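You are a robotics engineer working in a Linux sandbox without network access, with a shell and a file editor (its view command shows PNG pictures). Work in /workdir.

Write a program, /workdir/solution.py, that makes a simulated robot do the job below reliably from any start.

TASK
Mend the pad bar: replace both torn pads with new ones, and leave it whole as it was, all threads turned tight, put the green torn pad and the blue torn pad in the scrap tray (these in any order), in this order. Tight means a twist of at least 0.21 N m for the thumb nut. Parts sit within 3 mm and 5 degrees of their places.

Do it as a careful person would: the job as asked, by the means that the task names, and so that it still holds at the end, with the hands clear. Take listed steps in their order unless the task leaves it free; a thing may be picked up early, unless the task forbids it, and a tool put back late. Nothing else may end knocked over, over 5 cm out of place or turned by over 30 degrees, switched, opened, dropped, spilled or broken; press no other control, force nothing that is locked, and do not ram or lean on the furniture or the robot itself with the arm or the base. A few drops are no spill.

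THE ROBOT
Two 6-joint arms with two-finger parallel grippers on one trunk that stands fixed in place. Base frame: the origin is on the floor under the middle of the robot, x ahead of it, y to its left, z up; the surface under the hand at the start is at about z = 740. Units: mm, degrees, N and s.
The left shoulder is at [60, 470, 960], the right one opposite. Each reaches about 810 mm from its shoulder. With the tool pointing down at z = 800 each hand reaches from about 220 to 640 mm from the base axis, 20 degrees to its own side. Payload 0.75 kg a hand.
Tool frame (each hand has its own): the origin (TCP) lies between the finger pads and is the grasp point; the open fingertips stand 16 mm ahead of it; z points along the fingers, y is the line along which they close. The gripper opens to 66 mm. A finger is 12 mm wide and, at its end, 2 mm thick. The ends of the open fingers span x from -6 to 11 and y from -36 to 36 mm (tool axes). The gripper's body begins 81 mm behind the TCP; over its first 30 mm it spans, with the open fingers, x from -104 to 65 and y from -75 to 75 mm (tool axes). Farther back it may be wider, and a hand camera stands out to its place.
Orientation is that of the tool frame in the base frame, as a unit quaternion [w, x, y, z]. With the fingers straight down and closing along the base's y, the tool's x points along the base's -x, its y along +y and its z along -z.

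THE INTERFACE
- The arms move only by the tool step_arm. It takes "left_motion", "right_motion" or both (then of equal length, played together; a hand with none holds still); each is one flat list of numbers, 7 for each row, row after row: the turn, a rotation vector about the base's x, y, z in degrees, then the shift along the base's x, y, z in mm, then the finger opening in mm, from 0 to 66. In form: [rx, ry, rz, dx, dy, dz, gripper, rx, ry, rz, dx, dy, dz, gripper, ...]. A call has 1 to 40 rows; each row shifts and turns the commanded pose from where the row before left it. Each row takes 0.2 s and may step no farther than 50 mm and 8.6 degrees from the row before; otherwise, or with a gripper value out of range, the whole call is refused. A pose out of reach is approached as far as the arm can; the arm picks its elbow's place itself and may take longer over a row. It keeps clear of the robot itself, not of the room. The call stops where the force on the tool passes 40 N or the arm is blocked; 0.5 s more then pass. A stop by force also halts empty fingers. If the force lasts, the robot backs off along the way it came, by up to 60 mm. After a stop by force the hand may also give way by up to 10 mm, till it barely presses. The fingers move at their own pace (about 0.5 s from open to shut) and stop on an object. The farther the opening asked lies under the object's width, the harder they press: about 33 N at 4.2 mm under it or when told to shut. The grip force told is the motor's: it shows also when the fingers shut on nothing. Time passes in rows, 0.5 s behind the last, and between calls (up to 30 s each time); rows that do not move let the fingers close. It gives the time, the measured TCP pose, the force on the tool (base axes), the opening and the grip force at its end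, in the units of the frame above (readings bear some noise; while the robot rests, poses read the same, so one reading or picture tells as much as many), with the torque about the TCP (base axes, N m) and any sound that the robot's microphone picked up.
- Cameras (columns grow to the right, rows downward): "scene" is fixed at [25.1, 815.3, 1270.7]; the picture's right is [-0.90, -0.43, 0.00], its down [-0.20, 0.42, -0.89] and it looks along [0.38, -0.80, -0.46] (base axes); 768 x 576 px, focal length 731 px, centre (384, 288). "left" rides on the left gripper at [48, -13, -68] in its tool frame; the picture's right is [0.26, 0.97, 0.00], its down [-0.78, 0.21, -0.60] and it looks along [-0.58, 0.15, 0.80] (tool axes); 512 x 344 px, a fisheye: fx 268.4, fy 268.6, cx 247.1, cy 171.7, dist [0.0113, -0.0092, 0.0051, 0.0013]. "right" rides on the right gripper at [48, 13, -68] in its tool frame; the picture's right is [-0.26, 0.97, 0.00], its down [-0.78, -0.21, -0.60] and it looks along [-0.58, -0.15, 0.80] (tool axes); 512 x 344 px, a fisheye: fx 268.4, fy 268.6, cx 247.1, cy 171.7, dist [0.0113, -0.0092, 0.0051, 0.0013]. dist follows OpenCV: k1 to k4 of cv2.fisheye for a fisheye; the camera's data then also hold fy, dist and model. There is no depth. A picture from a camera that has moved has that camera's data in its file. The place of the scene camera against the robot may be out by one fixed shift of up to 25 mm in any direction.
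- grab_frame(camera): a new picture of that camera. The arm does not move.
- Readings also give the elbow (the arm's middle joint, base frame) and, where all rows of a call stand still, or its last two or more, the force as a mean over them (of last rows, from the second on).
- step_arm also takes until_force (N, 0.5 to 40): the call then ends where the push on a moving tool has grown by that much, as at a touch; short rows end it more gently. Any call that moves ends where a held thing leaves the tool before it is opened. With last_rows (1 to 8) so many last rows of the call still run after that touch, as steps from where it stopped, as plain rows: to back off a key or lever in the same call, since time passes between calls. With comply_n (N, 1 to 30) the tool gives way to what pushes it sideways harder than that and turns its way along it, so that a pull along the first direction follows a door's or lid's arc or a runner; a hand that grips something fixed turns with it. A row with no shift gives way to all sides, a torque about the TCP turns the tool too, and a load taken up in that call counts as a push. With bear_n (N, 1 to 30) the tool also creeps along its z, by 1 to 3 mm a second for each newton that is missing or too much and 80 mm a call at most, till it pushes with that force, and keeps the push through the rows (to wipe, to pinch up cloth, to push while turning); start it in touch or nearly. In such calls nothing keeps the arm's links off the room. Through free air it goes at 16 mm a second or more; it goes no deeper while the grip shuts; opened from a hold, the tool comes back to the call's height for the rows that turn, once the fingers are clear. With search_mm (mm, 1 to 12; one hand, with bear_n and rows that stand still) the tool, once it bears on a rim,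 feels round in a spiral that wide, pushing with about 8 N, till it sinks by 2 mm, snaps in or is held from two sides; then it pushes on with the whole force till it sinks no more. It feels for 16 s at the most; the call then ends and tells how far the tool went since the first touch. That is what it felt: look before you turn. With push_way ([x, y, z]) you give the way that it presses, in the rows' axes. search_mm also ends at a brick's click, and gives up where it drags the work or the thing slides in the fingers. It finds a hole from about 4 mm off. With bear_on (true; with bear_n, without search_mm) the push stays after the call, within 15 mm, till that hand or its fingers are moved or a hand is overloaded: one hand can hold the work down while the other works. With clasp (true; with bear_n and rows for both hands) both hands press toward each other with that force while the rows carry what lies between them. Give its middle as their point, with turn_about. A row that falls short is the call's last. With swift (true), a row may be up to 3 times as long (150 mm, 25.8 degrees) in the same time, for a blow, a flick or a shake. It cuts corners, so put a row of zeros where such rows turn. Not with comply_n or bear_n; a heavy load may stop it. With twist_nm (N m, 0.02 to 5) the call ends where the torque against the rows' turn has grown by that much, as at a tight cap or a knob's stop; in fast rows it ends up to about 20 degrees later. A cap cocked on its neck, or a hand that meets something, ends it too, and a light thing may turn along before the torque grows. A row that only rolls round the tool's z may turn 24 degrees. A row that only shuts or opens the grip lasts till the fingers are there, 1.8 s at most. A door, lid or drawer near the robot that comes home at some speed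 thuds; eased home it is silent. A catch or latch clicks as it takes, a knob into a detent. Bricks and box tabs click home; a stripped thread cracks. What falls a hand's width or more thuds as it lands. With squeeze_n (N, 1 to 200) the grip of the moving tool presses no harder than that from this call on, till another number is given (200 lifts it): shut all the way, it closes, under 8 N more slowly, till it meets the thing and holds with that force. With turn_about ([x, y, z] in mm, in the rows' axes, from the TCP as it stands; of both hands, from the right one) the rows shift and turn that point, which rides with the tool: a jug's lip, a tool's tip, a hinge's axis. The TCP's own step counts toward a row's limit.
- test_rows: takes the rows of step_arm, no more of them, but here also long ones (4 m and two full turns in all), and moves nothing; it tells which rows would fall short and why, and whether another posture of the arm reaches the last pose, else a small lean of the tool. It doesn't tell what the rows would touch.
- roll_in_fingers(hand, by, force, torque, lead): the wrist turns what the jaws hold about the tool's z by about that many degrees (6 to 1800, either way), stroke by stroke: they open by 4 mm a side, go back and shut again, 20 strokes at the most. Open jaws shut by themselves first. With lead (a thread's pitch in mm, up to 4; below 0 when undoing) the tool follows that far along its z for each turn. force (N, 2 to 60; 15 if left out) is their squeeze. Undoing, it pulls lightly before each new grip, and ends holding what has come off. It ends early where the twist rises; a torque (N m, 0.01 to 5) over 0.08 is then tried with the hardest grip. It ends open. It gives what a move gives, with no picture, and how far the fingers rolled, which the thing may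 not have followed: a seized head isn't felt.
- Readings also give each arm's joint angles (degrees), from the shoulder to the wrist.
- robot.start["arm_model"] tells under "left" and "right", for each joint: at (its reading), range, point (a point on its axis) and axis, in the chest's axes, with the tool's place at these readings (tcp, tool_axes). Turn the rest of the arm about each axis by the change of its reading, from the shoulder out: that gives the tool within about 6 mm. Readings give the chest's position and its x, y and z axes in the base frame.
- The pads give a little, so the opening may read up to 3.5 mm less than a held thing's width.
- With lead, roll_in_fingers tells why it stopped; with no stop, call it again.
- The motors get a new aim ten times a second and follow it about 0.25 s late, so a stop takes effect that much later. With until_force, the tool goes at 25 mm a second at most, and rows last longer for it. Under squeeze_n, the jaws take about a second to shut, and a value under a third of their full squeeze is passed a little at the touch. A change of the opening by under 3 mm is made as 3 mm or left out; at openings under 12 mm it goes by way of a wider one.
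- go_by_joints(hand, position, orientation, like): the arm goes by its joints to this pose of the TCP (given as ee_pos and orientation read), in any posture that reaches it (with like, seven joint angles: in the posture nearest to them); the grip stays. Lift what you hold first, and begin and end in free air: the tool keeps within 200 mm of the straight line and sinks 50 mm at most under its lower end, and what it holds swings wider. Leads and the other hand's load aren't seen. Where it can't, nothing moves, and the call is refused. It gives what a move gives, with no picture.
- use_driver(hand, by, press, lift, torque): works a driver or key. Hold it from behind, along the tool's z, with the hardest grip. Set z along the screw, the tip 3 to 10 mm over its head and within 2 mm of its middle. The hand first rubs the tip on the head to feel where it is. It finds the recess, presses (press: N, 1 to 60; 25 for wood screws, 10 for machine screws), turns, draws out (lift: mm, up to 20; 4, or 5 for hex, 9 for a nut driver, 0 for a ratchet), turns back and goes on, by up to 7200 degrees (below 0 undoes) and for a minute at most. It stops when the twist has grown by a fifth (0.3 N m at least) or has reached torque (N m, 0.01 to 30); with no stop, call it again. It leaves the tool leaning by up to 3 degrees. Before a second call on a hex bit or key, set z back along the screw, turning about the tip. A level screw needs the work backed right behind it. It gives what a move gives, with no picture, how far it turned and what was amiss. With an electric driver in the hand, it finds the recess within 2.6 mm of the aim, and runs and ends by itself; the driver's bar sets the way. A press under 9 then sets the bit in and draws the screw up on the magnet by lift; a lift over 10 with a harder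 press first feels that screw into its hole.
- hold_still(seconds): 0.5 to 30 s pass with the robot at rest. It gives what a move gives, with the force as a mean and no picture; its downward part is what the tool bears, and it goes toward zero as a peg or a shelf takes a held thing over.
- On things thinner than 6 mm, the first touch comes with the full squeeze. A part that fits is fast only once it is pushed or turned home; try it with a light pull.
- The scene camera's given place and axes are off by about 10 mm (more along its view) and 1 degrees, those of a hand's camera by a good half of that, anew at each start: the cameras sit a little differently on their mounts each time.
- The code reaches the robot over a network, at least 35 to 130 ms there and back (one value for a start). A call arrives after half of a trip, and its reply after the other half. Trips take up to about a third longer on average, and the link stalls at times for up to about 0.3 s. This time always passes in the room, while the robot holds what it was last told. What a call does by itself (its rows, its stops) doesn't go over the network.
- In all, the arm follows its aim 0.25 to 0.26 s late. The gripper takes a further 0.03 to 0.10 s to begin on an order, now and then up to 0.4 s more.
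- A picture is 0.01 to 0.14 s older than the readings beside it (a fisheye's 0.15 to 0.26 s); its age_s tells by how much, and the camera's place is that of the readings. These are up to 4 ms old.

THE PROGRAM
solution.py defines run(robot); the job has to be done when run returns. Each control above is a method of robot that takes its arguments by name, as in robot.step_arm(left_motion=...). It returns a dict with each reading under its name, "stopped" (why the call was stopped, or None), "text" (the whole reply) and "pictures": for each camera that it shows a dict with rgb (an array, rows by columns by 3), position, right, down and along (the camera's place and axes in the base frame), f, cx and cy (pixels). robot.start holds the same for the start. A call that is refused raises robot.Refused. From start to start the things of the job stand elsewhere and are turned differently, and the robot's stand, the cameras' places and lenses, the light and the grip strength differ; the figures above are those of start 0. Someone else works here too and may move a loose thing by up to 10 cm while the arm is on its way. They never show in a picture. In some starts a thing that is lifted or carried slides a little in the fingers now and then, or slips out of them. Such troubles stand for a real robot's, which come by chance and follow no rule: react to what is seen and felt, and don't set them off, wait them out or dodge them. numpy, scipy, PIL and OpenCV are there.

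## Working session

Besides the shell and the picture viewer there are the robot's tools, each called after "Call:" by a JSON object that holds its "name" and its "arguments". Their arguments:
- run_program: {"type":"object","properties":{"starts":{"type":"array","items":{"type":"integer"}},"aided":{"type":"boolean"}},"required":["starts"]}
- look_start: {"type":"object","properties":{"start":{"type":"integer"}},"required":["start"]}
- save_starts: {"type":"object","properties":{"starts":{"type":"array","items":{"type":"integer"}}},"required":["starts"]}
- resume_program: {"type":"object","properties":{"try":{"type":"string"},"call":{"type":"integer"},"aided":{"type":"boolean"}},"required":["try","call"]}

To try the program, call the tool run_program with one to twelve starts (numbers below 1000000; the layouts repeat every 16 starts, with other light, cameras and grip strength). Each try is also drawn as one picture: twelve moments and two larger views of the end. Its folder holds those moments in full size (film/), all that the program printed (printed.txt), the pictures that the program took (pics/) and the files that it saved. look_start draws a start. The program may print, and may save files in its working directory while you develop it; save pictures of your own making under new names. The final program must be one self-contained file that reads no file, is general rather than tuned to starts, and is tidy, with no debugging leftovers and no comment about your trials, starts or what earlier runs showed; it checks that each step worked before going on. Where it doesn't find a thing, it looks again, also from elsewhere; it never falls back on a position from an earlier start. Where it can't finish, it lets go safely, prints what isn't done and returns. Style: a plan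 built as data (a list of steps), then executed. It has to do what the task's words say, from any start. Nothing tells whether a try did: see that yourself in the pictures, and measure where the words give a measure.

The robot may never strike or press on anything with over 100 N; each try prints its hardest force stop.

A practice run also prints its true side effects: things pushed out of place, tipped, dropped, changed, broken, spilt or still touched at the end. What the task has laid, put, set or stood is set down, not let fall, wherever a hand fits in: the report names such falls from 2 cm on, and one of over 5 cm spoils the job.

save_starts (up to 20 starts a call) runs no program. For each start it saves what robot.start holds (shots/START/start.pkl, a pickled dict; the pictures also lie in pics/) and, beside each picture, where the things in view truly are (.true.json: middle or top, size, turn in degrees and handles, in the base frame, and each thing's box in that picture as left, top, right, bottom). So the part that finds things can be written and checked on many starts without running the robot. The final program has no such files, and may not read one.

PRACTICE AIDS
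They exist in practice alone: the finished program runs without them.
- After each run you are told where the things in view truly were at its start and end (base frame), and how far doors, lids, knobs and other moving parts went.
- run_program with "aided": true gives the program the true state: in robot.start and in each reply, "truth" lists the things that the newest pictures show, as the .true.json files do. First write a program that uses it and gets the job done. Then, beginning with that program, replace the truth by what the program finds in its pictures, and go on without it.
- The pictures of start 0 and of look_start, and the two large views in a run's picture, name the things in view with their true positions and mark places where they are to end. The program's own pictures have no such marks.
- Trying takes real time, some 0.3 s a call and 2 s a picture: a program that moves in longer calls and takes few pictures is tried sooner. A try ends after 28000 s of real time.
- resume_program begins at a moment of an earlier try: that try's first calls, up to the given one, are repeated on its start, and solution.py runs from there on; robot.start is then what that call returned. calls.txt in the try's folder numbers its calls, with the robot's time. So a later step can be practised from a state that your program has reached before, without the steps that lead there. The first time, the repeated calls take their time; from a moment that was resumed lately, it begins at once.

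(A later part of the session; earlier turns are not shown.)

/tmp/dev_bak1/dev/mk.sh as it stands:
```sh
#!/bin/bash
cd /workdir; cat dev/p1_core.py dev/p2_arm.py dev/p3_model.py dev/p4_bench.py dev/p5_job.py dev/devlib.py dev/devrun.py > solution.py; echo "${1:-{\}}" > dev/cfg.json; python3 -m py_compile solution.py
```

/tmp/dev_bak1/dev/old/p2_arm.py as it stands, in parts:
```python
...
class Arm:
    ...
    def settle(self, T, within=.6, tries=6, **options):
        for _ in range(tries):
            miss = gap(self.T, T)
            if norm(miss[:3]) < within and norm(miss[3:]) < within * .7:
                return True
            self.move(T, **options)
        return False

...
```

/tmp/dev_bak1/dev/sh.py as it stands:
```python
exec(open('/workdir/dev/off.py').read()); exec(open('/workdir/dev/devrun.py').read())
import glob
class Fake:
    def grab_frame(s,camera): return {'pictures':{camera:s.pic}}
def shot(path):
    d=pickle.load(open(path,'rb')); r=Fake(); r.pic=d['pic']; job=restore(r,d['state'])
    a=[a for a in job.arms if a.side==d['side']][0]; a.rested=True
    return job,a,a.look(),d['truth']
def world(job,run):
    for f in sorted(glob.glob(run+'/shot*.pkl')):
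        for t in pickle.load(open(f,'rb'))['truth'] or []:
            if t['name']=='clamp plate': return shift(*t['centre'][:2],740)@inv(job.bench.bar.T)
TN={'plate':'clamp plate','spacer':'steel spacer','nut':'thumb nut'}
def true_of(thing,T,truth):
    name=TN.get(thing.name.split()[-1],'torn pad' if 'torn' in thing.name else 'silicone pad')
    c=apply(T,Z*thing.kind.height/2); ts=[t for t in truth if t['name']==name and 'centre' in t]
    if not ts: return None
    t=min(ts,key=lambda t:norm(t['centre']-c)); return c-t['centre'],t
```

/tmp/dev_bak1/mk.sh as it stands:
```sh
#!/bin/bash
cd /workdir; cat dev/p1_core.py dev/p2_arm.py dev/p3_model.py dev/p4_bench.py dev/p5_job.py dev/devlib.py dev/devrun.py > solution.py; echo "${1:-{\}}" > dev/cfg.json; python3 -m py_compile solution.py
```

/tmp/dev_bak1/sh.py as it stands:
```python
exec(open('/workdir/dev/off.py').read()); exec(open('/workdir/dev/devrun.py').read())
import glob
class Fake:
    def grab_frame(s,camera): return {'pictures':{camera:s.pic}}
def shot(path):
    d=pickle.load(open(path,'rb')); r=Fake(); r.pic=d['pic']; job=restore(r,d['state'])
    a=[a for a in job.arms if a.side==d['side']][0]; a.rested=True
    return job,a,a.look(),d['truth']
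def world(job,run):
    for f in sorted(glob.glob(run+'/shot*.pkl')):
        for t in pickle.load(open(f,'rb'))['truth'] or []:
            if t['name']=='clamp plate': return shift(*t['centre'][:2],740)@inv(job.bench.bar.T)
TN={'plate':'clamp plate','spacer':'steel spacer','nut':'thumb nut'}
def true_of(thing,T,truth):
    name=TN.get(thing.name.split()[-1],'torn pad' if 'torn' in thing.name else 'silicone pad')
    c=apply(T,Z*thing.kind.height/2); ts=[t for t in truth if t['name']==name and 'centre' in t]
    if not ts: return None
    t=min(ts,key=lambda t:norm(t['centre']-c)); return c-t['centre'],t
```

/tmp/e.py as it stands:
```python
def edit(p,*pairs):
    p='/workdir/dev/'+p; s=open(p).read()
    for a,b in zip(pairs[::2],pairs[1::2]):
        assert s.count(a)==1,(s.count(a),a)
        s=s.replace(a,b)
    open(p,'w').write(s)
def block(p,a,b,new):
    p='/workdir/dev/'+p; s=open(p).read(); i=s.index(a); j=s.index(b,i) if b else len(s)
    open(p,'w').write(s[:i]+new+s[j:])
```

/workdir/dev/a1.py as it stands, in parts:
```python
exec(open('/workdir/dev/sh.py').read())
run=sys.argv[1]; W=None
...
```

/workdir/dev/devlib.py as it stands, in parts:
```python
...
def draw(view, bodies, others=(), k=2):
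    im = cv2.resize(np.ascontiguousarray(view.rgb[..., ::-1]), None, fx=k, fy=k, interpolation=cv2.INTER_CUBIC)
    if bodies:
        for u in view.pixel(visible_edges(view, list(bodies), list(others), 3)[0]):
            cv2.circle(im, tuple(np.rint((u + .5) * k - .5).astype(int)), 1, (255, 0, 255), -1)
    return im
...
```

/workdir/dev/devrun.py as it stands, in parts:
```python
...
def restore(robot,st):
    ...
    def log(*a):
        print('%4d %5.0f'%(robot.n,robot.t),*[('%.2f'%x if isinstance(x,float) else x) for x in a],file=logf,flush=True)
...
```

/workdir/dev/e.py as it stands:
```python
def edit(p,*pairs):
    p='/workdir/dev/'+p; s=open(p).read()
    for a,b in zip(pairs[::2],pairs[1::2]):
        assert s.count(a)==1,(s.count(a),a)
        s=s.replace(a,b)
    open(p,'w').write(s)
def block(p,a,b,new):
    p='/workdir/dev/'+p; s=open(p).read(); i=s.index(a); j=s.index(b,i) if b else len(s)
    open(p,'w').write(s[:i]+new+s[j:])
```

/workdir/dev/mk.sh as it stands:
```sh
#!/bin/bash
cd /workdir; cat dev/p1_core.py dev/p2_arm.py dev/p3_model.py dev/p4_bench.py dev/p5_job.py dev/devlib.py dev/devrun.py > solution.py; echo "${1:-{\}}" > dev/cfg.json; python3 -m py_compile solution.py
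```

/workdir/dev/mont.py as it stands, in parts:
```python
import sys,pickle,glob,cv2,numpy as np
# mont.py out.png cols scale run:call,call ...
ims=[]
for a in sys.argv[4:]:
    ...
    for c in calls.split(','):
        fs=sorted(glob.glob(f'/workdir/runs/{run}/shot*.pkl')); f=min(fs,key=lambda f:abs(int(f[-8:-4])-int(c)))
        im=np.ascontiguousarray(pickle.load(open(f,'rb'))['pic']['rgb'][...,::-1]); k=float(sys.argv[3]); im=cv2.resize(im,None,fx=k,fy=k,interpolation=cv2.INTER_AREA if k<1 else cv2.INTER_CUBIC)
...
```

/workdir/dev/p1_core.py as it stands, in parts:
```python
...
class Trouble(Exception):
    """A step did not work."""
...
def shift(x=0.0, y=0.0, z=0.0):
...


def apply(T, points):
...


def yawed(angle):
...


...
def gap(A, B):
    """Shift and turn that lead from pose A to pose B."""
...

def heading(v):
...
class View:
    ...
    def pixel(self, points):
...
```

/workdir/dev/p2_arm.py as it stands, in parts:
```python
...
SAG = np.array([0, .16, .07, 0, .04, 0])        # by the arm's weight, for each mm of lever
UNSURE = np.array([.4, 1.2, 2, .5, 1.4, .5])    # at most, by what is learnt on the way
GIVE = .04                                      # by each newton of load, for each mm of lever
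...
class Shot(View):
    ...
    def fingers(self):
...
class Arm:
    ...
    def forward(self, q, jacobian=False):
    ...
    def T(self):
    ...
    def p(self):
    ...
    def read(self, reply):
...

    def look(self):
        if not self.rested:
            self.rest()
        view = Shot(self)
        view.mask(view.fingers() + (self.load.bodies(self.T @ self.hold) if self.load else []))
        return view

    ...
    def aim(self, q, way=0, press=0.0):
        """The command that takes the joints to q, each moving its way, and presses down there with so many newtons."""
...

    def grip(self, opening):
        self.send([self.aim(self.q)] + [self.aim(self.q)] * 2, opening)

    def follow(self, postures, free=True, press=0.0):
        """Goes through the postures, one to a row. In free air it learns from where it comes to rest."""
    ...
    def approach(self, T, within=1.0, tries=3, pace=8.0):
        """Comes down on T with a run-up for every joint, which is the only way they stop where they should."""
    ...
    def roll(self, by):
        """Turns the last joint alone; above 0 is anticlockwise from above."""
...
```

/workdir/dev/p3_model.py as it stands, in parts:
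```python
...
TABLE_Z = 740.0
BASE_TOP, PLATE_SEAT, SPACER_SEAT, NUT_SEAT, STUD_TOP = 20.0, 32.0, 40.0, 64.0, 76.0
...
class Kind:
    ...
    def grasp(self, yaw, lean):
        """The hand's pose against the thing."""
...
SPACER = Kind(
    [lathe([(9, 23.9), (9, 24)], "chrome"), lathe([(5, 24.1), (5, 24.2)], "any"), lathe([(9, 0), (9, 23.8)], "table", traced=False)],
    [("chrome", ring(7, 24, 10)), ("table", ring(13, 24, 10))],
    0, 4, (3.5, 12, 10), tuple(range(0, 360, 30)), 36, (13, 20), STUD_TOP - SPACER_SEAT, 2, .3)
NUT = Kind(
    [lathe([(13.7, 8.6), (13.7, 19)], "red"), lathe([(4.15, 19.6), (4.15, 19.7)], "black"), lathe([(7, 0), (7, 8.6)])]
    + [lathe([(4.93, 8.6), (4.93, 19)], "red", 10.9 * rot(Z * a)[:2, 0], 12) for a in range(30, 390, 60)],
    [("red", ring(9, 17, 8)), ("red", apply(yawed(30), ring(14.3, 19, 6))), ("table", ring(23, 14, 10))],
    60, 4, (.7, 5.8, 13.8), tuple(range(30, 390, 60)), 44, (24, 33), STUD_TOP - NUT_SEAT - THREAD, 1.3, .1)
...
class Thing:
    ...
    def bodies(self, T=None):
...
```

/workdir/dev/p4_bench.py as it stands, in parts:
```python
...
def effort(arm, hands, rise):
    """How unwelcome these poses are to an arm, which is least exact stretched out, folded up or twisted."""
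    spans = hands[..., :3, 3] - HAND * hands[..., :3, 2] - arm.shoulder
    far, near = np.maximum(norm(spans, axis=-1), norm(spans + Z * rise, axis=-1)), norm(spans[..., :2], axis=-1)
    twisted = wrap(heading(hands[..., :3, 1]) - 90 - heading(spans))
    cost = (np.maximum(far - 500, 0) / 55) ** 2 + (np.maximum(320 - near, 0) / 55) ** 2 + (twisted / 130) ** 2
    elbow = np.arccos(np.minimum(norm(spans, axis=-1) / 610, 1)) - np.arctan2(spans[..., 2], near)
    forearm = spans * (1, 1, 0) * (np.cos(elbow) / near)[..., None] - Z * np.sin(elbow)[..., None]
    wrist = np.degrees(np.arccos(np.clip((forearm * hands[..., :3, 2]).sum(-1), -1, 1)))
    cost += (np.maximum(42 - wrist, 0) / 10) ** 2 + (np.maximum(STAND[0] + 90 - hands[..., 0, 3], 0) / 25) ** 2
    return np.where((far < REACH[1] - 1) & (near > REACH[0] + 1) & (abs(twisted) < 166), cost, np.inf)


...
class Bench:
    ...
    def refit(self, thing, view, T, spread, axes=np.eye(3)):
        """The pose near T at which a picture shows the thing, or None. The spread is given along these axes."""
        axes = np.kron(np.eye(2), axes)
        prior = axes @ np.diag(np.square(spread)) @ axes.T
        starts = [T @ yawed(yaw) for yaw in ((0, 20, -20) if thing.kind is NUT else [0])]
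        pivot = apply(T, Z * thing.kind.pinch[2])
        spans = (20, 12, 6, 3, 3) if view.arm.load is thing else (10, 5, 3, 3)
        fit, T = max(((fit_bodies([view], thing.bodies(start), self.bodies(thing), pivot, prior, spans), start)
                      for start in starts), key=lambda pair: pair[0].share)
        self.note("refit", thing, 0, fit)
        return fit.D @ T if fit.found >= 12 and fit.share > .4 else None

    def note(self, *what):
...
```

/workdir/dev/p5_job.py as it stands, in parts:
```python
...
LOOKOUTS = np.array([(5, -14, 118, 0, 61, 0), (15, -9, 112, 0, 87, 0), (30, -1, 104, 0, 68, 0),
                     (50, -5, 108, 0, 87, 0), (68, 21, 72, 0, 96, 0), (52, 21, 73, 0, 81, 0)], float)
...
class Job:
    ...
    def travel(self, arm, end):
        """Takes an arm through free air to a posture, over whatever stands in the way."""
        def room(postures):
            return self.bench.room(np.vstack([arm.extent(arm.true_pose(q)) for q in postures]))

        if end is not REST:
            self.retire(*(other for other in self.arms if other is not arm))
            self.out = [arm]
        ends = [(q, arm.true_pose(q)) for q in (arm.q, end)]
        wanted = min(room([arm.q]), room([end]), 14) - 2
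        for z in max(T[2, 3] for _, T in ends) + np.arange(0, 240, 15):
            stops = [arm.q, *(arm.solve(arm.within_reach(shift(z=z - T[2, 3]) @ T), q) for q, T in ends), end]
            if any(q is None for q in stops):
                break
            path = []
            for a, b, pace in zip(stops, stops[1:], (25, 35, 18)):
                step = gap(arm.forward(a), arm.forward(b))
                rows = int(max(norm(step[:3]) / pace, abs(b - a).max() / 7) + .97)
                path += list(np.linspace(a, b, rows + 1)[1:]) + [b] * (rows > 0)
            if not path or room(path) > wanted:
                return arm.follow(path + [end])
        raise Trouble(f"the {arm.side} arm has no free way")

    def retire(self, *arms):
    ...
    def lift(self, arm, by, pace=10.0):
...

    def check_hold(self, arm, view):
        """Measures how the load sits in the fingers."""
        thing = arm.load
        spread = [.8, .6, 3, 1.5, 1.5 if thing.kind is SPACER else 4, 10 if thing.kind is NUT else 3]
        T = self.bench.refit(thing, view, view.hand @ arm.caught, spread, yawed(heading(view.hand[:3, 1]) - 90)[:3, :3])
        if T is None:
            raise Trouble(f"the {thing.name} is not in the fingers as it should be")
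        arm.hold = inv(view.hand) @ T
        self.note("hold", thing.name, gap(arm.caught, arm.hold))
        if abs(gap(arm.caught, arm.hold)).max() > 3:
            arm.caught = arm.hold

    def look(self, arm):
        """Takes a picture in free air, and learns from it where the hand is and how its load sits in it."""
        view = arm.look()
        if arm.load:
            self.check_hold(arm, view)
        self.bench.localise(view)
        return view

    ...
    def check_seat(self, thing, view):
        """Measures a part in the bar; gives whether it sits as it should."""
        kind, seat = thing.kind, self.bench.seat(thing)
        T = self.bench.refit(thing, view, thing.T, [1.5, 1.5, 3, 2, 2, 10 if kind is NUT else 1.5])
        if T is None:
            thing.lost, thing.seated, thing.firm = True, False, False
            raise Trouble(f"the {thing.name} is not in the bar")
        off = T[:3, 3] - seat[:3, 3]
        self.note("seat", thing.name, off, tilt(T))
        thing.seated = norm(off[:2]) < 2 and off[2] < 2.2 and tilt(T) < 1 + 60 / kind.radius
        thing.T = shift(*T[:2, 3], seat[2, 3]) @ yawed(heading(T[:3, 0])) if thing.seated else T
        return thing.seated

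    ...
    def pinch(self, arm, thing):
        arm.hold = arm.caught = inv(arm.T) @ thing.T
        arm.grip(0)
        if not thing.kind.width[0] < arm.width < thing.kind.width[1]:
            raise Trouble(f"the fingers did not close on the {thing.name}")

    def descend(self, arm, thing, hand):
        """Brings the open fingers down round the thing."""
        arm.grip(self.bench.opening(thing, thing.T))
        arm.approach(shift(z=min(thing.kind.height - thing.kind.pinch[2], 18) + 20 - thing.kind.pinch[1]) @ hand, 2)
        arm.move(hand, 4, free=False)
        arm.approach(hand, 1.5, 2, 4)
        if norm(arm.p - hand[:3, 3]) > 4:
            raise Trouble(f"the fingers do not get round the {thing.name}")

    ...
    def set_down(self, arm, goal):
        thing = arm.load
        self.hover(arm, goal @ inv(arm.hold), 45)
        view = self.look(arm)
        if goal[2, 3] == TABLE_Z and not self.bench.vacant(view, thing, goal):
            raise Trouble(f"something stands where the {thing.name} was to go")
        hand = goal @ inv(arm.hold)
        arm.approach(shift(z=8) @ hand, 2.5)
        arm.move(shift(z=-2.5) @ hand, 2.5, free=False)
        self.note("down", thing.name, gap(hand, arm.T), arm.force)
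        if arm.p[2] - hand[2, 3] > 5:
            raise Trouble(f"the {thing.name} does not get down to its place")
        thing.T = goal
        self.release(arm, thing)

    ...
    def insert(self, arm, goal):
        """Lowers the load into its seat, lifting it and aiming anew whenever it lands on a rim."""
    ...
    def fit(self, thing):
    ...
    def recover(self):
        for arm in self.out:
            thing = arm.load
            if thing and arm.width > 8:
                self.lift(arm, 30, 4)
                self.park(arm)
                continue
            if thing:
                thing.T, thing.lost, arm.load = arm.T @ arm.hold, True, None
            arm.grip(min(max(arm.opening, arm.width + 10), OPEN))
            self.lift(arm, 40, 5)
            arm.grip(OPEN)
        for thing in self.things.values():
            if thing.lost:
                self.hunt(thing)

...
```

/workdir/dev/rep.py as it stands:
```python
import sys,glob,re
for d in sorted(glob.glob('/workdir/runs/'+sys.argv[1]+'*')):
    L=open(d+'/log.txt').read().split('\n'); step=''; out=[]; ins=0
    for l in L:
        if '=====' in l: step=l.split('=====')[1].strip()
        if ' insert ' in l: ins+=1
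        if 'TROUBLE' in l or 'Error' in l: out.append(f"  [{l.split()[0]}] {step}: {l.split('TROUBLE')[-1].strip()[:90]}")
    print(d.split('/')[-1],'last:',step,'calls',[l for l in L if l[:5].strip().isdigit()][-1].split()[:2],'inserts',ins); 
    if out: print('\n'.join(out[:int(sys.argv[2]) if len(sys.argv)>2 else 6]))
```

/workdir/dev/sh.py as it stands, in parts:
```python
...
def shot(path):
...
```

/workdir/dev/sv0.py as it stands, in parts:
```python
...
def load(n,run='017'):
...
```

Call:
{"name": "run_program", "arguments": {"starts": [48,58], "aided": true}}

```text
start 48: the program ran to its end; ended at 808 s after 516 calls; force stops 0; side effects: pb spacer is still touched; picture: runs/040_start48/film.png
truly, at the start (base frame, mm): silicone pad middle [280.0, 40.0, 763.0], turned 159.0 degrees; silicone pad middle [435.0, 232.0, 783.0], turned -90.0 degrees; silicone pad middle [435.0, 168.0, 783.0], turned -90.0 degrees; silicone pad middle [365.0, -190.0, 763.0], turned 163.0 degrees; clamp plate middle [435.0, 200.0, 776.0], turned -90.0 degrees; steel spacer middle [435.0, 342.0, 792.0], turned -90.0 degrees; steel spacer middle [435.0, 58.0, 792.0], turned -90.0 degrees; thumb nut middle [435.0, 342.0, 813.0], turned -90.0 degrees; thumb nut middle [435.0, 58.0, 813.0], turned -90.0 degrees; torn pad middle [435.0, 296.0, 783.0], turned -90.0 degrees; torn pad middle [435.0, 104.0, 783.0], turned -90.0 degrees; scrap tray top [510.0, -125.0, 744.0], turned -90.0 degrees; scrap tray middle [510.0, -125.0, 755.0], turned -90.0 degrees; pad bar leaflet middle [668.0, 259.0, 873.0], turned -86.0 degrees
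truly, at the end (base frame, mm): silicone pad middle [435.0, 296.0, 783.0], turned 90.0 degrees; silicone pad middle [435.0, 232.0, 783.0], turned -90.0 degrees; silicone pad middle [435.0, 168.0, 783.0], turned -90.0 degrees; silicone pad middle [435.0, 104.0, 783.0], turned 180.0 degrees; clamp plate middle [435.0, 199.0, 776.0], turned -90.0 degrees; steel spacer middle [454.0, 507.0, 753.0], turned -107.0 degrees; steel spacer middle [434.0, 58.0, 792.0], turned -90.0 degrees; thumb nut middle [483.0, 435.0, 749.0], turned 71.0 degrees; thumb nut middle [315.0, 190.0, 749.0], turned 11.0 degrees; torn pad middle [304.0, 283.0, 763.0], turned -90.0 degrees; torn pad middle [336.0, 406.0, 763.0], turned -60.0 degrees; scrap tray top [510.0, -125.0, 744.0], turned -90.0 degrees; pad bar leaflet middle [668.0, 259.0, 873.0], turned -86.0 degrees; scrap tray middle [510.0, -125.0, 755.0], turned -90.0 degrees
remove right spacer: the right spacer is not in the bar
fit left spacer: the left spacer is not in the fingers as it should be
fit left spacer: the left spacer is not in the fingers as it should be
fit left spacer: the left spacer is not in the fingers as it should be
fit left spacer: the left arm stopped: the arm was blocked
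fit left spacer: the left spacer does not get down to its place
FAILED 11 ('fit', 'left spacer') 516
steps 11 real 537 s

start 58: the program ran to its end; ended at 1125 s after 680 calls; force stops 0; side effects: pb nut is still touched; picture: runs/040_start58/film.png
truly, at the start (base frame, mm): silicone pad middle [448.0, -95.0, 763.0], turned 129.0 degrees; silicone pad middle [535.0, 182.0, 783.0], turned -90.0 degrees; silicone pad middle [535.0, 118.0, 783.0], turned -90.0 degrees; silicone pad middle [470.0, -235.0, 763.0], turned -51.0 degrees; clamp plate middle [535.0, 150.0, 776.0], turned -90.0 degrees; steel spacer middle [535.0, 292.0, 792.0], turned -90.0 degrees; steel spacer middle [535.0, 8.0, 792.0], turned -90.0 degrees; thumb nut middle [535.0, 292.0, 813.0], turned -90.0 degrees; thumb nut middle [535.0, 8.0, 813.0], turned -90.0 degrees; torn pad middle [535.0, 246.0, 783.0], turned -90.0 degrees; torn pad middle [535.0, 54.0, 783.0], turned -90.0 degrees; scrap tray top [610.0, -175.0, 744.0], turned -90.0 degrees; scrap tray middle [610.0, -175.0, 755.0], turned -90.0 degrees
truly, at the end (base frame, mm): silicone pad middle [535.0, 246.0, 783.0], turned 90.0 degrees; silicone pad middle [535.0, 182.0, 783.0], turned -90.0 degrees; silicone pad middle [535.0, 118.0, 783.0], turned -90.0 degrees; silicone pad middle [536.0, 54.0, 783.0], turned 0.0 degrees; clamp plate middle [536.0, 151.0, 776.0], turned -90.0 degrees; steel spacer middle [536.0, 292.0, 792.0], turned -121.0 degrees; steel spacer middle [535.0, 7.0, 792.0], turned 153.0 degrees; thumb nut middle [410.0, 152.0, 794.0], turned 31.0 degrees; torn pad middle [396.0, 497.0, 763.0], turned -90.0 degrees; scrap tray top [610.0, -175.0, 744.0], turned -90.0 degrees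; scrap tray middle [610.0, -175.0, 755.0], turned -90.0 degrees; pad bar leaflet middle [832.0, 147.0, 873.0], turned -92.0 degrees
fit right spacer: the fingers do not get round the right spacer
fit right nut: the right nut is not in the fingers as it should be
fit right nut: the right nut is not in the fingers as it should be
fit right nut: the right nut is not in the fingers as it should be
fit right nut: the right nut is not in the fingers as it should be
fit right nut: the right nut is not in the fingers as it should be
FAILED 13 ('fit', 'right nut') 680
steps 13 real 700 s
```

```bash
cd /workdir; python3 dev/rep.py 040 9; grep -h camera runs/040*/log.txt | cut -c1-40; grep -e 'hold right nut' -e 'refit right nut' -e 'take right' runs/040_start58/log.txt | tail -9 | cut -c1-130;  grep -e 'spacer' runs/040_start48/log.txt | grep -v -e find -e vacant| cut -c1-130 | head -24
```

```text
040_start48 last: 11 fit left spacer calls ['516', '808'] inserts 9
  [213] 4 remove right spacer: the right spacer is not in the bar
  [436] 11 fit left spacer: the left spacer is not in the fingers as it should be
  [472] 11 fit left spacer: the left spacer is not in the fingers as it should be
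  [506] 11 fit left spacer: the left spacer is not in the fingers as it should be
  [508] 11 fit left spacer: the left arm stopped: the arm was blocked
  [516] 11 fit left spacer: the left spacer does not get down to its place
040_start58 last: 13 fit right nut calls ['680', '1125'] inserts 9
  [613] 12 fit right spacer: the fingers do not get round the right spacer
  [664] 13 fit right nut: the right nut is not in the fingers as it should be
  [668] 13 fit right nut: the right nut is not in the fingers as it should be
  [672] 13 fit right nut: the right nut is not in the fingers as it should be
  [676] 13 fit right nut: the right nut is not in the fingers as it should be
  [680] 13 fit right nut: the right nut is not in the fingers as it should be
  12    18 camera 0.91 [ 4.72 -6.08 -2.4
  50    71 camera 0.75 [ 6.46  2.88 -3.9
  12    20 camera 0.84 [1.46 7.77 6.3  0
  50    74 camera 0.88 [ 3.32 -3.39  5.4
 327   576 hold right nut [ 0.16  0.39 -0.29  0.99 -0.05  1.03]
 342   603 take right spacer left [ 0.5  -0.22  0.82 -0.45 -0.19  0.5 ]
 626  1048 take right spacer left [-2.37 -1.93  0.63 -0.03 -0.37  0.36]
 659  1100 take right nut left [-1.27 -3.16  0.76  0.04 -0.15 -0.24]
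 664  1104     refit right nut 0.00 23 0.34 [ 0.63 -0.57  0.54  0.09 -2.04 -5.55]
 668  1109     refit right nut 0.00 24 0.38 [ 0.47 -0.62  0.33  0.33 -3.05  2.79]
 672  1114     refit right nut 0.00 21 0.33 [ 0.49 -0.68  1.06 -0.4  -0.51 -9.23]
 676  1120     refit right nut 0.00 21 0.33 [ 0.56 -0.49  0.62 -0.06 -1.93 -7.18]
 680  1125     refit right nut 0.00 20 0.32 [ 0.38 -0.7   1.06  0.34 -0.48  5.54]
 132   220 ===== 2 remove left spacer
 135   227     refit left spacer 0.00 17 0.46 [ 0.16 -0.11  0.19  0.35 -0.06  0.02]
 135   227 seat left spacer [ 0.17 -0.05  0.19] 0.36
 138   232 take left spacer left [ 0.58  0.92 -0.33  0.13 -0.13  0.25]
 143   238     refit left spacer 0.00 33 0.57 [ 0.74  0.33 -0.68 -0.28  1.58  0.16]
 143   238 hold left spacer [ 0.07  0.55  0.67  1.55  0.39 -0.17]
 146   242     refit left spacer 0.00 37 0.63 [ 0.6   0.41 -0.4  -0.28  1.08  0.35]
 146   242 hold left spacer [ 0.15  0.52  0.41  1.1   0.21 -0.35]
 148   246 down left spacer [ 1.16  0.25 -1.29  0.1  -0.11  0.01] [ 1.9  0.3 10. ]
 210   361 ===== 4 remove right spacer
 213   368     refit right spacer 0.00 8 0.24 [ 0.17 -0.96  2.3   0.28  0.15 -0.03]
 213   368 TROUBLE the right spacer is not in the bar
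 415   664 ===== 11 fit left spacer
 421   676 take left spacer left [-0.03 -0.46 -0.72  0.16  0.02 -0.24]
 426   680     refit left spacer 0.00 47 0.80 [-0.06 -0.19 -0.72  0.25  0.   -0.28]
 426   680 hold left spacer [ 0.04 -0.15  0.72 -0.26  0.03  0.28]
 429   686     refit left spacer 0.00 31 0.53 [-0.14 -0.07 -1.05 -0.03 -0.14 -0.2 ]
 429   686 hold left spacer [-0.02 -0.13  1.05 -0.12 -0.09  0.2 ]
 433   690     refit left spacer 0.00 30 0.50 [-0.48  0.12 -1.03 -0.38 -0.67  0.29]
 433   690 hold left spacer [ 0.2  -0.31  1.03 -0.46 -0.62 -0.29]
 433   690 insert left spacer [-0.02 -0.18 39.29] [ 0.31 -0.29 28.8 ] [ 0.69 -0.4  28.18 -0.92  0.    0.63]
 436   694     refit left spacer 0.00 10 0.29 [-0.1   0.23 -0.53 -0.28 -0.02 -0.06]
 436   694 TROUBLE the left spacer is not in the fingers as it should be
 440   701     refit left spacer 0.00 44 0.75 [-0.63 -0.11 -0.27  0.52 -1.29  0.08]
```

```bash
cd /workdir; cat > dev/ov.py <<'E'
exec(open('/workdir/dev/sh.py').read())
# ov.py out cols half run:call:thing ...   crops round the thing with its model drawn
ims=[]; h=int(sys.argv[3])
for arg in sys.argv[4:]:
    run,n,name=arg.split(':'); name=name.replace('_',' ')
    fs=sorted(glob.glob(f'/workdir/runs/{run}/shot*.pkl')); f=min(fs,key=lambda f:abs(int(f[-8:-4])-int(n)))
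    job,a,v,tr=shot(f); t=job.things[name]; T=a.T@a.hold if a.load is t else t.T; k=max(1,round(200/h))
    im=draw(v,t.bodies(T),job.bench.bodies(t)+v.fingers(),k); u=(v.pixel(apply(T,Z*t.kind.height/2))*k).astype(int)
    im=cv2.copyMakeBorder(im,*[h*k]*4,0)[max(u[1],0):,max(u[0],0):][:2*h*k,:2*h*k]; im=cv2.copyMakeBorder(im,0,2*h*k-im.shape[0],0,2*h*k-im.shape[1],0)
    cv2.putText(im,run[-2:]+' '+f[-8:-4],(3,14),0,.5,(0,255,255),1); ims.append(im)
n=int(sys.argv[2])
while len(ims)%n: ims.append(ims[0]*0)
cv2.imwrite(sys.argv[1],np.vstack([np.hstack(ims[i:i+n]) for i in range(0,len(ims),n)]))
E
python3 dev/ov.py /tmp/m.png 3 100 040_start48:213:right_spacer 040_start48:135:left_spacer 040_start48:433:left_spacer 040_start48:436:left_spacer 040_start58:664:right_nut 040_start58:327:right_nut
```

```text
(no output)
```

View /tmp/m.png

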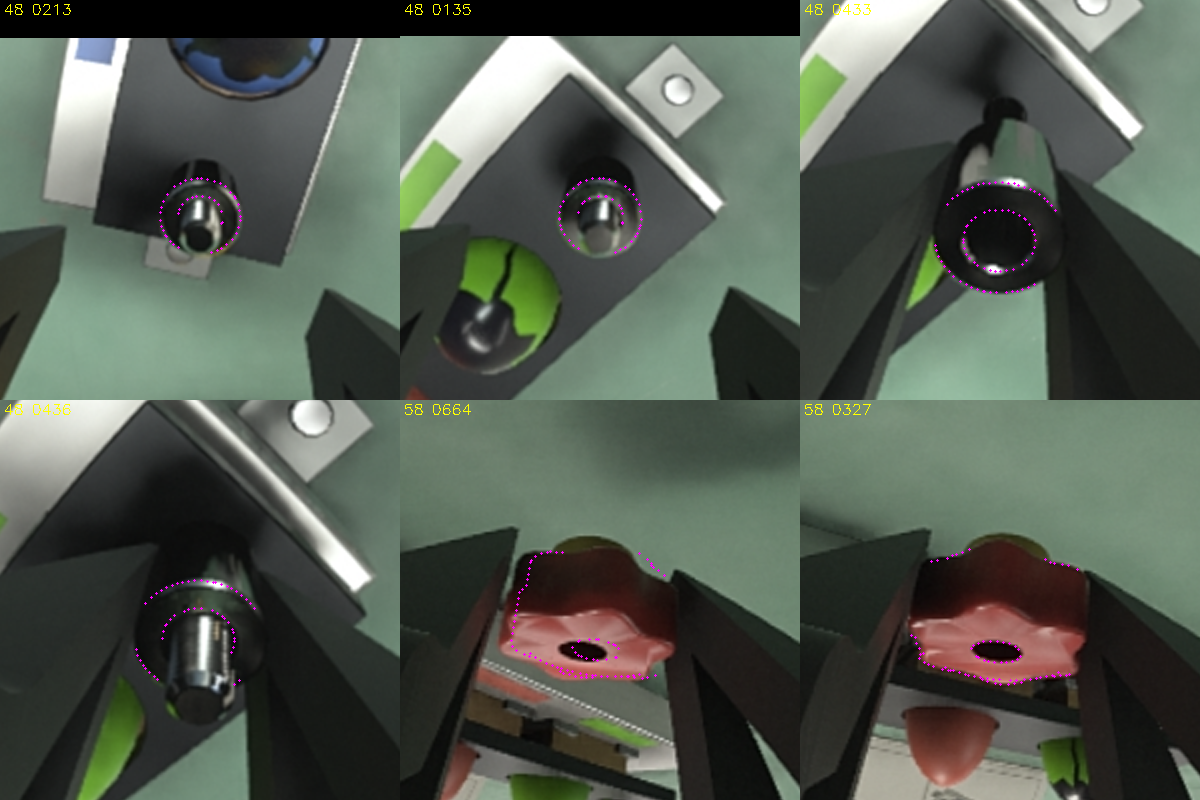

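```bash
cd /workdir; awk '$1>=503' runs/040_start48/log.txt | cut -c1-150; sed -n '505,509p' runs/040_start48/calls.txt | cut -c1-250; cat > /tmp/d.py <<'E'
exec(open('/workdir/dev/sh.py').read())
for run,lo,hi in (('040_start58',600,666),('040_start48',500,520)):
  for f in sorted(glob.glob('/workdir/runs/'+run+'/shot*.pkl')):
    n=int(f[-8:-4])
    if lo<n<hi:
        d=pickle.load(open(f,'rb')); job=restore(None,d['state']); a=job.arms[0]; print(n,a.lag,a.q.round(0),a.p.round(),a.width, a.load and gap(inv(a.load.kind.grasp(0,0)),a.hold)[:3])
E
python3 /tmp/d.py
```

```text
 503   786     refit left spacer 0.00 32 0.56 [ 0.07 -0.31 -2.68  0.92 -0.05  0.11]
 503   786 hold left spacer [-0.13 -0.03  2.68 -0.43  0.82 -0.1 ]
 503   786     flex bar 0.00 140 0.82 [-0.29 -0.27  0.53  0.38 -0.47  0.13]
 503   786 insert left spacer [-0.27  0.47 40.08] [-0.36  0.44 28.26] [-0.51  0.65 27.61  0.18 -0.73  0.25]
 506   789     refit left spacer 0.00 7 0.17 [ 0.09 -0.34  2.01  0.39  0.13 -0.03]
 506   789 TROUBLE the left spacer is not in the fingers as it should be
 508   793 TROUBLE the left arm stopped: the arm was blocked
 512   800     refit left spacer 0.00 40 0.70 [-0.79  0.25  0.01 -0.27 -1.71 -0.13]
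 512   800 hold left spacer [ 0.5   0.16 -0.05  0.11 -1.73  0.12]
 512   800     localise left None
 512   800     vacant left spacer 0.00
 516   808 down left spacer [ 4.14  0.74  5.19  0.38 -0.99 -0.17] [-8.9 -1.   4.3]
 516   808 TROUBLE the left spacer does not get down to its place
505 789.0 s step_arm
506 789.1 s grab_frame
507 791.3 s step_arm
508 793.3 s step_arm
509 795.5 s step_arm
603 [-0.4   0.21 -0.87 -0.01  0.89 -0.4 ] [35. 20. 91. -4. 69.  1.] [451. 256. 911.] 35.6 None
606 [-0.4   0.02 -0.72  0.34  0.54 -0.5 ] [ 38.  27. 112. -56.  42. 108.] [496. 326. 813.] 35.6 None
619 [-0.4  -0.3   0.04  0.5  -0.37 -0.5 ] [ 38.  26. 112. -56.  40. 109.] [497. 319. 815.] 65.6 None
631 [-0.4  -0.37  0.15  0.5  -0.61 -0.5 ] [ 38.  29. 113. -59.  38. 115.] [489. 318. 787.] 16.4 [3.25 0.83 0.54]
634 [-0.4  -0.14 -0.2   0.2  -0.26 -0.27] [ 42.  50.  57.  13.  41. -27.] [538.  25. 859.] 16.4 [3.09 0.51 0.39]
641 [-0.4   0.24 -0.68 -0.01  0.89 -0.1 ] [ 42.  53.  55.  11.  43. -26.] [537.  30. 831.] 16.4 [3.15 0.47 0.67]
644 [-0.4   0.24 -0.68 -0.01  0.89 -0.1 ] [ 42.  55.  56.  12.  39. -27.] [537.  30. 802.] 16.4 [3.11 0.3  0.61]
649 [-0.4   0.24 -0.68 -0.01  0.89 -0.1 ] [ 42.  51.  55.  10.  44. -25.] [541.  28. 859.] 36.4 None
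652 [-0.4   0.01 -0.49  0.15  0.54 -0.4 ] [ 57.  39.  88. -44.  61. 111.] [433. 172. 808.] 36.4 None
664 [-0.4  -0.55  0.69  0.13 -0.66 -0.48] [ 57.  41.  89. -44.  56. 113.] [432. 168. 782.] 29.8 [ 5.66  2.34 -0.15]
503 [ 0.   -1.    0.41  0.2   0.49  0.5 ] [ 22.  20. 109.  -7.  49. -39.] [481. 349. 833.] 16.8 [-0.37  0.14  2.76]
506 [ 0.   -1.    0.41  0.2   0.49  0.5 ] [ 22.  24. 110.  -7.  44. -39.] [483. 349. 805.] 16.8 [-0.2  -0.09  2.86]
512 [-0.04 -0.65  0.26  0.2   0.26  0.5 ] [ -3.  19. 112.  -7.  46.  -4.] [514. 517. 830.] 16.3 [-0.2  -0.09  2.86]
```

```bash
cd /workdir; cat > dev/lags.py <<'E'
exec(open('/workdir/dev/sh.py').read())
run='/workdir/runs/'+sys.argv[1]; last=np.zeros(6); k=int(sys.argv[2])
for f in sorted(glob.glob(run+'/shot*.pkl')):
    n=int(f[-8:-4]); d=pickle.load(open(f,'rb')); a=d['state']['arms'][k]
    if abs(a['lag']-last).max()>float(sys.argv[3]): print(n,d['state']['step'],a['lag'],a['q'].round(0),a['load']); last=a['lag']
E
python3 dev/lags.py 040_start48 0 .3; echo; python3 dev/lags.py 040_start58 0 .45
```

```text
6 0 [-0.02  0.06 -0.33  0.    0.26  0.  ] [ 30.  -1. 104.  -1.  68.   0.] None
146 2 [-0.04 -0.26 -0.09  0.2   0.32 -0.08] [  8.  17. 122.  -8.  39. -52.] left spacer
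197 3 [ 0.01 -0.59  0.45  0.06  0.    0.44] [ 50.  50.  54.  -6.  76. 149.] right nut
228 5 [ 0.09 -0.53  0.16  0.09  0.32  0.46] [ 39.  31.  90.  -7.  59. -53.] None
294 7 [ 0.02 -0.84  0.25  0.09  0.5   0.36] [ 17.   8. 135.  -6.  35. -45.] None
338 8 [ 0.17 -0.7   0.39 -0.    0.13  0.5 ] [ 44.  44.  78.   1.  52. -52.] new blue pad
384 10 [-0.16 -0.72  0.38  0.26  0.21  0.23] [ 39.  30.  88.  -8.  61. -52.] plate
426 11 [ 0.05 -1.1   0.58  0.15  0.31  0.36] [  7.  22. 120.  -7.  39.   5.] left spacer
512 11 [-0.04 -0.65  0.26  0.2   0.26  0.5 ] [ -3.  19. 112.  -7.  46.  -4.] left spacer

15 0 [-0.01  0.33 -0.52 -0.06  0.33  0.04] [  5. -15. 118.   0.  61.  -0.] None
33 0 [ 0.01  0.71 -1.02 -0.02  0.55  0.04] [32. 44. 44. -5. 92.  2.] None
39 0 [ 0.03  0.87 -1.54 -0.02  0.79  0.04] [ 37.  59.  28.  -4.  95. -69.] None
120 1 [ 0.01  0.23 -0.91 -0.09  0.47  0.24] [ 22.  39.  73.  -5.  70. 150.] left nut
321 3 [-0.19  0.28 -0.41  0.08  0.54 -0.18] [ 51.  57.  44. -27.  56.  46.] right nut
334 3 [-0.33  0.15 -0.03 -0.04 -0.12 -0.07] [ 55.  34.  98. -49.  47. 100.] None
347 4 [-0.3   0.44 -0.6   0.2   0.57 -0.36] [ 42.  51.  52.   9.  47. -24.] right spacer
358 4 [-0.26  0.28 -0.39 -0.5   0.4   0.15] [  21.   27.  113.   49.   43. -112.] None
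378 5 [-0.12  0.47 -0.94 -0.19  0.78 -0.19] [ -0.  41.  78.  -5.  62. -45.] plate
409 7 [-0.38  0.15 -0.39 -0.01  0.45 -0.16] [ 37.  63.  31.  12.  77. 124.] None
453 8 [-0.4  -0.17 -0.23  0.47  0.22 -0.5 ] [ 52.  50.  64.  23.  59. 106.] None
463 8 [-0.4  -0.42  0.53  0.5  -0.32 -0.5 ] [ 52.  51.  64.  22.  55. 106.] new blue pad
514 9 [-0.38 -0.28  0.4   0.4   0.31 -0.38] [58. 50. 64. -6. 59.  8.] new green pad
524 9 [-0.36  0.13 -0.4  -0.36  0.71 -0.1 ] [ 24.  45.  74.   6.  58. -72.] new green pad
541 10 [-0.13  0.33 -1.   -0.32  0.85  0.02] [ -0.  41.  77.  -5.  63. -45.] None
606 12 [-0.4   0.02 -0.72  0.34  0.54 -0.5 ] [ 38.  27. 112. -56.  42. 108.] None
619 12 [-0.4  -0.3   0.04  0.5  -0.37 -0.5 ] [ 38.  26. 112. -56.  40. 109.] None
641 12 [-0.4   0.24 -0.68 -0.01  0.89 -0.1 ] [ 42.  53.  55.  11.  43. -26.] right spacer
664 13 [-0.4  -0.55  0.69  0.13 -0.66 -0.48] [ 57.  41.  89. -44.  56. 113.] right nut
```

```bash
cd /workdir; cat > dev/x7.py <<'E'
arm=job.arms[0]; arm.rested=True
job.lift(arm,60,4); q=LOOKOUTS[2]; job.travel(arm,q); arm.lag=np.zeros(6)
def probe():
    m=[]
    for s in (1,-1,1,-1):
        arm.follow([q+s*3]*2,free=False); arm.follow([q+s*k for k in (2.4,1.8,1.2,.6,0)],free=False); m.append(q-arm.q)
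    log('PROBE',np.mean(m,0),'half',(m[1]+m[3]-m[0]-m[2])/4, gap(arm.forward(q-np.mean(m,0)),arm.forward(q)))
probe()
r=robot.test_rows(left_motion=[0,0,0,600,0,0,arm.opening]); log(r['text'][:300])
T=arm.aim(q); w=Rotation.from_matrix(T[:3,:3]).as_quat()
r=robot.go_by_joints(hand='left',position=T[:3,3].tolist(),orientation=[w[3],*w[:3]]); arm.read(r); arm.command=T; log('after',q-arm.q,robot.t)
probe()
E
dev/mk.sh '{"resume":"040_start48/shot0503","exec":"/workdir/dev/x7.py"}'
```

```text
(no output)
```

Call:
{"name": "resume_program", "arguments": {"try": "040_start48", "call": 503, "aided": true}}

```text
start 48: the program ran to its end; ended at 816 s after 20 calls; force stops 0; side effects: pb spacer is still touched; picture: runs/041_start48/film.png
truly, at the start (base frame, mm): silicone pad middle [280.0, 40.0, 763.0], turned 159.0 degrees; silicone pad middle [435.0, 232.0, 783.0], turned -90.0 degrees; silicone pad middle [435.0, 168.0, 783.0], turned -90.0 degrees; silicone pad middle [365.0, -190.0, 763.0], turned 163.0 degrees; clamp plate middle [435.0, 200.0, 776.0], turned -90.0 degrees; steel spacer middle [435.0, 342.0, 792.0], turned -90.0 degrees; steel spacer middle [435.0, 58.0, 792.0], turned -90.0 degrees; thumb nut middle [435.0, 342.0, 813.0], turned -90.0 degrees; thumb nut middle [435.0, 58.0, 813.0], turned -90.0 degrees; torn pad middle [435.0, 296.0, 783.0], turned -90.0 degrees; torn pad middle [435.0, 104.0, 783.0], turned -90.0 degrees; scrap tray top [510.0, -125.0, 744.0], turned -90.0 degrees; scrap tray middle [510.0, -125.0, 755.0], turned -90.0 degrees; pad bar leaflet middle [668.0, 259.0, 873.0], turned -86.0 degrees
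truly, at the end (base frame, mm): silicone pad middle [435.0, 296.0, 783.0], turned 90.0 degrees; silicone pad middle [435.0, 232.0, 783.0], turned -90.0 degrees; silicone pad middle [435.0, 168.0, 783.0], turned -90.0 degrees; silicone pad middle [435.0, 104.0, 783.0], turned 180.0 degrees; clamp plate middle [435.0, 199.0, 776.0], turned -90.0 degrees; steel spacer middle [381.0, 281.0, 987.0], turned -133.0 degrees; steel spacer middle [435.0, 57.0, 792.0], turned -90.0 degrees; thumb nut middle [483.0, 435.0, 749.0], turned 71.0 degrees; thumb nut middle [315.0, 190.0, 749.0], turned 11.0 degrees; torn pad middle [304.0, 283.0, 763.0], turned -90.0 degrees; torn pad middle [336.0, 406.0, 763.0], turned -60.0 degrees; scrap tray top [510.0, -125.0, 744.0], turned -90.0 degrees; pad bar leaflet middle [668.0, 259.0, 873.0], turned -86.0 degrees; scrap tray middle [510.0, -125.0, 755.0], turned -90.0 degrees
```

```bash
cd /workdir; cat runs/041_start48/log.txt | cut -c1-330
```

```text
 513   804 PROBE [ 0.14 -0.49 -0.22  0.18  0.7   0.65] half [-0.1  -0.11 -0.11 -0.06  0.01 -0.  ] [-2.18 -0.44  4.1  -0.25  0.12  0.55]
 514   804 left hand would fall short: row 1 (row 1: the arm is stretched; short by 368.0 mm and 0.0 degrees; no clear posture reaches the last pose from here)
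 515   805 after [-0.02 -0.28 -0.22  0.09 -0.12  0.4 ] 805.00
 523   816 PROBE [-0.01  0.41 -0.33  0.16  0.06 -0.1 ] half [-0.09 -0.07 -0.05 -0.03 -0.09 -0.1 ] [ 1.15 -1.15 -0.87 -0.05  0.19 -0.05]
```

```bash
cd /workdir; python3 - <<'E'
exec(open('/workdir/dev/e.py').read())
edit('p2_arm.py',
"UNSURE = np.array([.4, 1.2, 2, .5, 1.4, .5])    #","UNSURE = np.array([1, 1.5, 2.5, 1, 2, 1])       #",
"""    def grip(self, opening):
""",'''    def settle(self):
        """Rests in free air by an absolute command: rows are relative, and their sum strays from what is reckoned."""
        self.lag = self.lag * .6
        T = self.aim(self.q)
        try:
            self.read(self.robot.go_by_joints(
                hand=self.side, position=T[:3, 3].tolist(), like=np.insert(self.q, 2, 0).tolist(),
                orientation=np.roll(Rotation.from_matrix(T[:3, :3]).as_quat(), 1).tolist()))
        except self.robot.Refused as refusal:
            self.note("REFUSED", refusal)
            return
        self.command, self.rested = T, True

    def grip(self, opening):
''')
edit('p4_bench.py',"(0, 20, -20) if thing.kind is NUT","(0, 15, -15, 30) if thing.kind is NUT",
"""        return fit.D @ T if fit.found >= 12 and fit.share > .4 else None""","""        return fit.D @ T if fit.found >= 12 and fit.share > .45 else None""",
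"(np.maximum(42 - wrist, 0) / 10) ** 2","(np.maximum(45 - wrist, 0) / 8) ** 2")
block('p5_job.py','    def check_hold(','    def look(self','''    def check_hold(self, arm, view):
        """Measures how the load sits in the fingers; gives whether the picture showed that."""
        thing, axes = arm.load, yawed(heading(view.hand[:3, 1]) - 90)[:3, :3]
        spread = np.array([.8, .6, 3, 1.5, 1.5 if thing.kind is SPACER else 4, 10 if thing.kind is NUT else 3])
        for wider in (1, 4):
            T = self.bench.refit(thing, view, view.hand @ arm.caught, spread * wider, axes)
            if T is not None:
                arm.hold = inv(view.hand) @ T
                self.note("hold", thing.name, gap(arm.caught, arm.hold))
                if abs(gap(arm.caught, arm.hold)).max() > 3:
                    arm.caught = arm.hold
                return True
            if thing.kind is SPACER:
                break
        self.note("UNSEEN", thing.name)
        return False

''')
edit('p5_job.py',
"""                return arm.follow(path + [end])
""","""                arm.follow(path + [end])
                return arm.settle()
""",
"""        self.check_hold(arm, view)
        return self.bench.flex""","""        if not self.check_hold(arm, view) and arm.load.kind is not SPACER:
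            raise Trouble(f"the {arm.load.name} is not in the fingers as it should be")
        return self.bench.flex""",
"""        \"\"\"Measures a part in the bar; gives whether it sits as it should.\"\"\"
        kind, seat = thing.kind, self.bench.seat(thing)
        T = self.bench.refit(thing, view, thing.T, [1.5, 1.5, 3, 2, 2, 10 if kind is NUT else 1.5])
""","""        \"\"\"Measures a part in the bar; gives whether it sits as it should.

        A spacer mirrors the plate and hardly shows, but it cannot be at its seat other than round its stud.
        \"\"\"
        kind, seat = thing.kind, self.bench.seat(thing)
        spread = [1.5, 1.5, 3, 2, 2, 10 if kind is NUT else 1.5]
        T = thing.T if kind is SPACER else self.bench.refit(thing, view, thing.T, spread)
""",
"""        arm.hold = arm.caught = inv(arm.T) @ thing.T
""","""        hold = inv(arm.T) @ thing.T
        arm.hold = arm.caught = shift(y=-apply(hold, Z * thing.kind.pinch[2])[1]) @ hold
""",
"""        arm.approach(hand, 1.5, 2, 4)
""","""        arm.approach(hand, 1.5, 3, 4)
""",
"if arm.p[2] - hand[2, 3] > 5:","if arm.p[2] - hand[2, 3] > 12:",
"""                self.lift(arm, 30, 4)
""","""                self.lift(arm, max(TABLE_Z + STUD_TOP + 15 - (arm.T @ arm.hold)[2, 3], 10), 4)
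""")
E
dev/mk.sh
```

```text
(no output)
```

Call:
{"name": "run_program", "arguments": {"starts": [48,58], "aided": true}}

```text
start 48: the program ran to its end; ended at 1332 s after 962 calls; force stops 0; side effects: none; picture: runs/042_start48/film.png
truly, at the start (base frame, mm): silicone pad middle [280.0, 40.0, 763.0], turned 159.0 degrees; silicone pad middle [435.0, 232.0, 783.0], turned -90.0 degrees; silicone pad middle [435.0, 168.0, 783.0], turned -90.0 degrees; silicone pad middle [365.0, -190.0, 763.0], turned 163.0 degrees; clamp plate middle [435.0, 200.0, 776.0], turned -90.0 degrees; steel spacer middle [435.0, 342.0, 792.0], turned -90.0 degrees; steel spacer middle [435.0, 58.0, 792.0], turned -90.0 degrees; thumb nut middle [435.0, 342.0, 813.0], turned -90.0 degrees; thumb nut middle [435.0, 58.0, 813.0], turned -90.0 degrees; torn pad middle [435.0, 296.0, 783.0], turned -90.0 degrees; torn pad middle [435.0, 104.0, 783.0], turned -90.0 degrees; scrap tray top [510.0, -125.0, 744.0], turned -90.0 degrees; scrap tray middle [510.0, -125.0, 755.0], turned -90.0 degrees; pad bar leaflet middle [668.0, 259.0, 873.0], turned -86.0 degrees
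truly, at the end (base frame, mm): silicone pad middle [435.0, 296.0, 783.0], turned 90.0 degrees; silicone pad middle [435.0, 232.0, 783.0], turned -90.0 degrees; silicone pad middle [435.0, 168.0, 783.0], turned -90.0 degrees; silicone pad middle [435.0, 104.0, 783.0], turned -180.0 degrees; clamp plate middle [434.0, 199.0, 776.0], turned -90.0 degrees; steel spacer middle [434.0, 342.0, 792.0], turned -91.0 degrees; steel spacer middle [435.0, 57.0, 792.0], turned 179.0 degrees; thumb nut middle [435.0, 342.0, 813.0], turned 130.0 degrees; thumb nut middle [435.0, 58.0, 813.0], turned -2.0 degrees; torn pad middle [502.0, -173.0, 767.0], turned -16.0 degrees; torn pad middle [501.0, -95.0, 767.0], turned -135.0 degrees; scrap tray top [510.0, -125.0, 744.0], turned -90.0 degrees; scrap tray middle [510.0, -125.0, 755.0], turned -90.0 degrees; pad bar leaflet middle [668.0, 259.0, 873.0], turned -86.0 degrees
fit new green pad: the new green pad does not sit right
steps 21 real 1251 s

start 58: the program ran to its end; ended at 1993 s after 1301 calls; force stops 0; side effects: none; picture: runs/042_start58/film.png
truly, at the start (base frame, mm): silicone pad middle [448.0, -95.0, 763.0], turned 129.0 degrees; silicone pad middle [535.0, 182.0, 783.0], turned -90.0 degrees; silicone pad middle [535.0, 118.0, 783.0], turned -90.0 degrees; silicone pad middle [470.0, -235.0, 763.0], turned -51.0 degrees; clamp plate middle [535.0, 150.0, 776.0], turned -90.0 degrees; steel spacer middle [535.0, 292.0, 792.0], turned -90.0 degrees; steel spacer middle [535.0, 8.0, 792.0], turned -90.0 degrees; thumb nut middle [535.0, 292.0, 813.0], turned -90.0 degrees; thumb nut middle [535.0, 8.0, 813.0], turned -90.0 degrees; torn pad middle [535.0, 246.0, 783.0], turned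 -90.0 degrees; torn pad middle [535.0, 54.0, 783.0], turned -90.0 degrees; scrap tray top [610.0, -175.0, 744.0], turned -90.0 degrees; scrap tray middle [610.0, -175.0, 755.0], turned -90.0 degrees
truly, at the end (base frame, mm): silicone pad middle [534.0, 246.0, 783.0], turned 90.0 degrees; silicone pad middle [535.0, 182.0, 783.0], turned -90.0 degrees; silicone pad middle [535.0, 118.0, 783.0], turned -90.0 degrees; silicone pad middle [535.0, 53.0, 783.0], turned -90.0 degrees; clamp plate middle [535.0, 150.0, 776.0], turned -90.0 degrees; steel spacer middle [535.0, 292.0, 792.0], turned -121.0 degrees; steel spacer middle [535.0, 8.0, 792.0], turned 119.0 degrees; thumb nut middle [535.0, 292.0, 813.0], turned 44.0 degrees; thumb nut middle [535.0, 8.0, 813.0], turned -171.0 degrees; torn pad middle [613.0, -222.0, 767.0], turned -15.0 degrees; torn pad middle [592.0, -144.0, 767.0], turned -180.0 degrees
fit new blue pad: the new blue pad does not sit right
fit new green pad: the new green pad does not sit right
steps 21 real 1932 s
```

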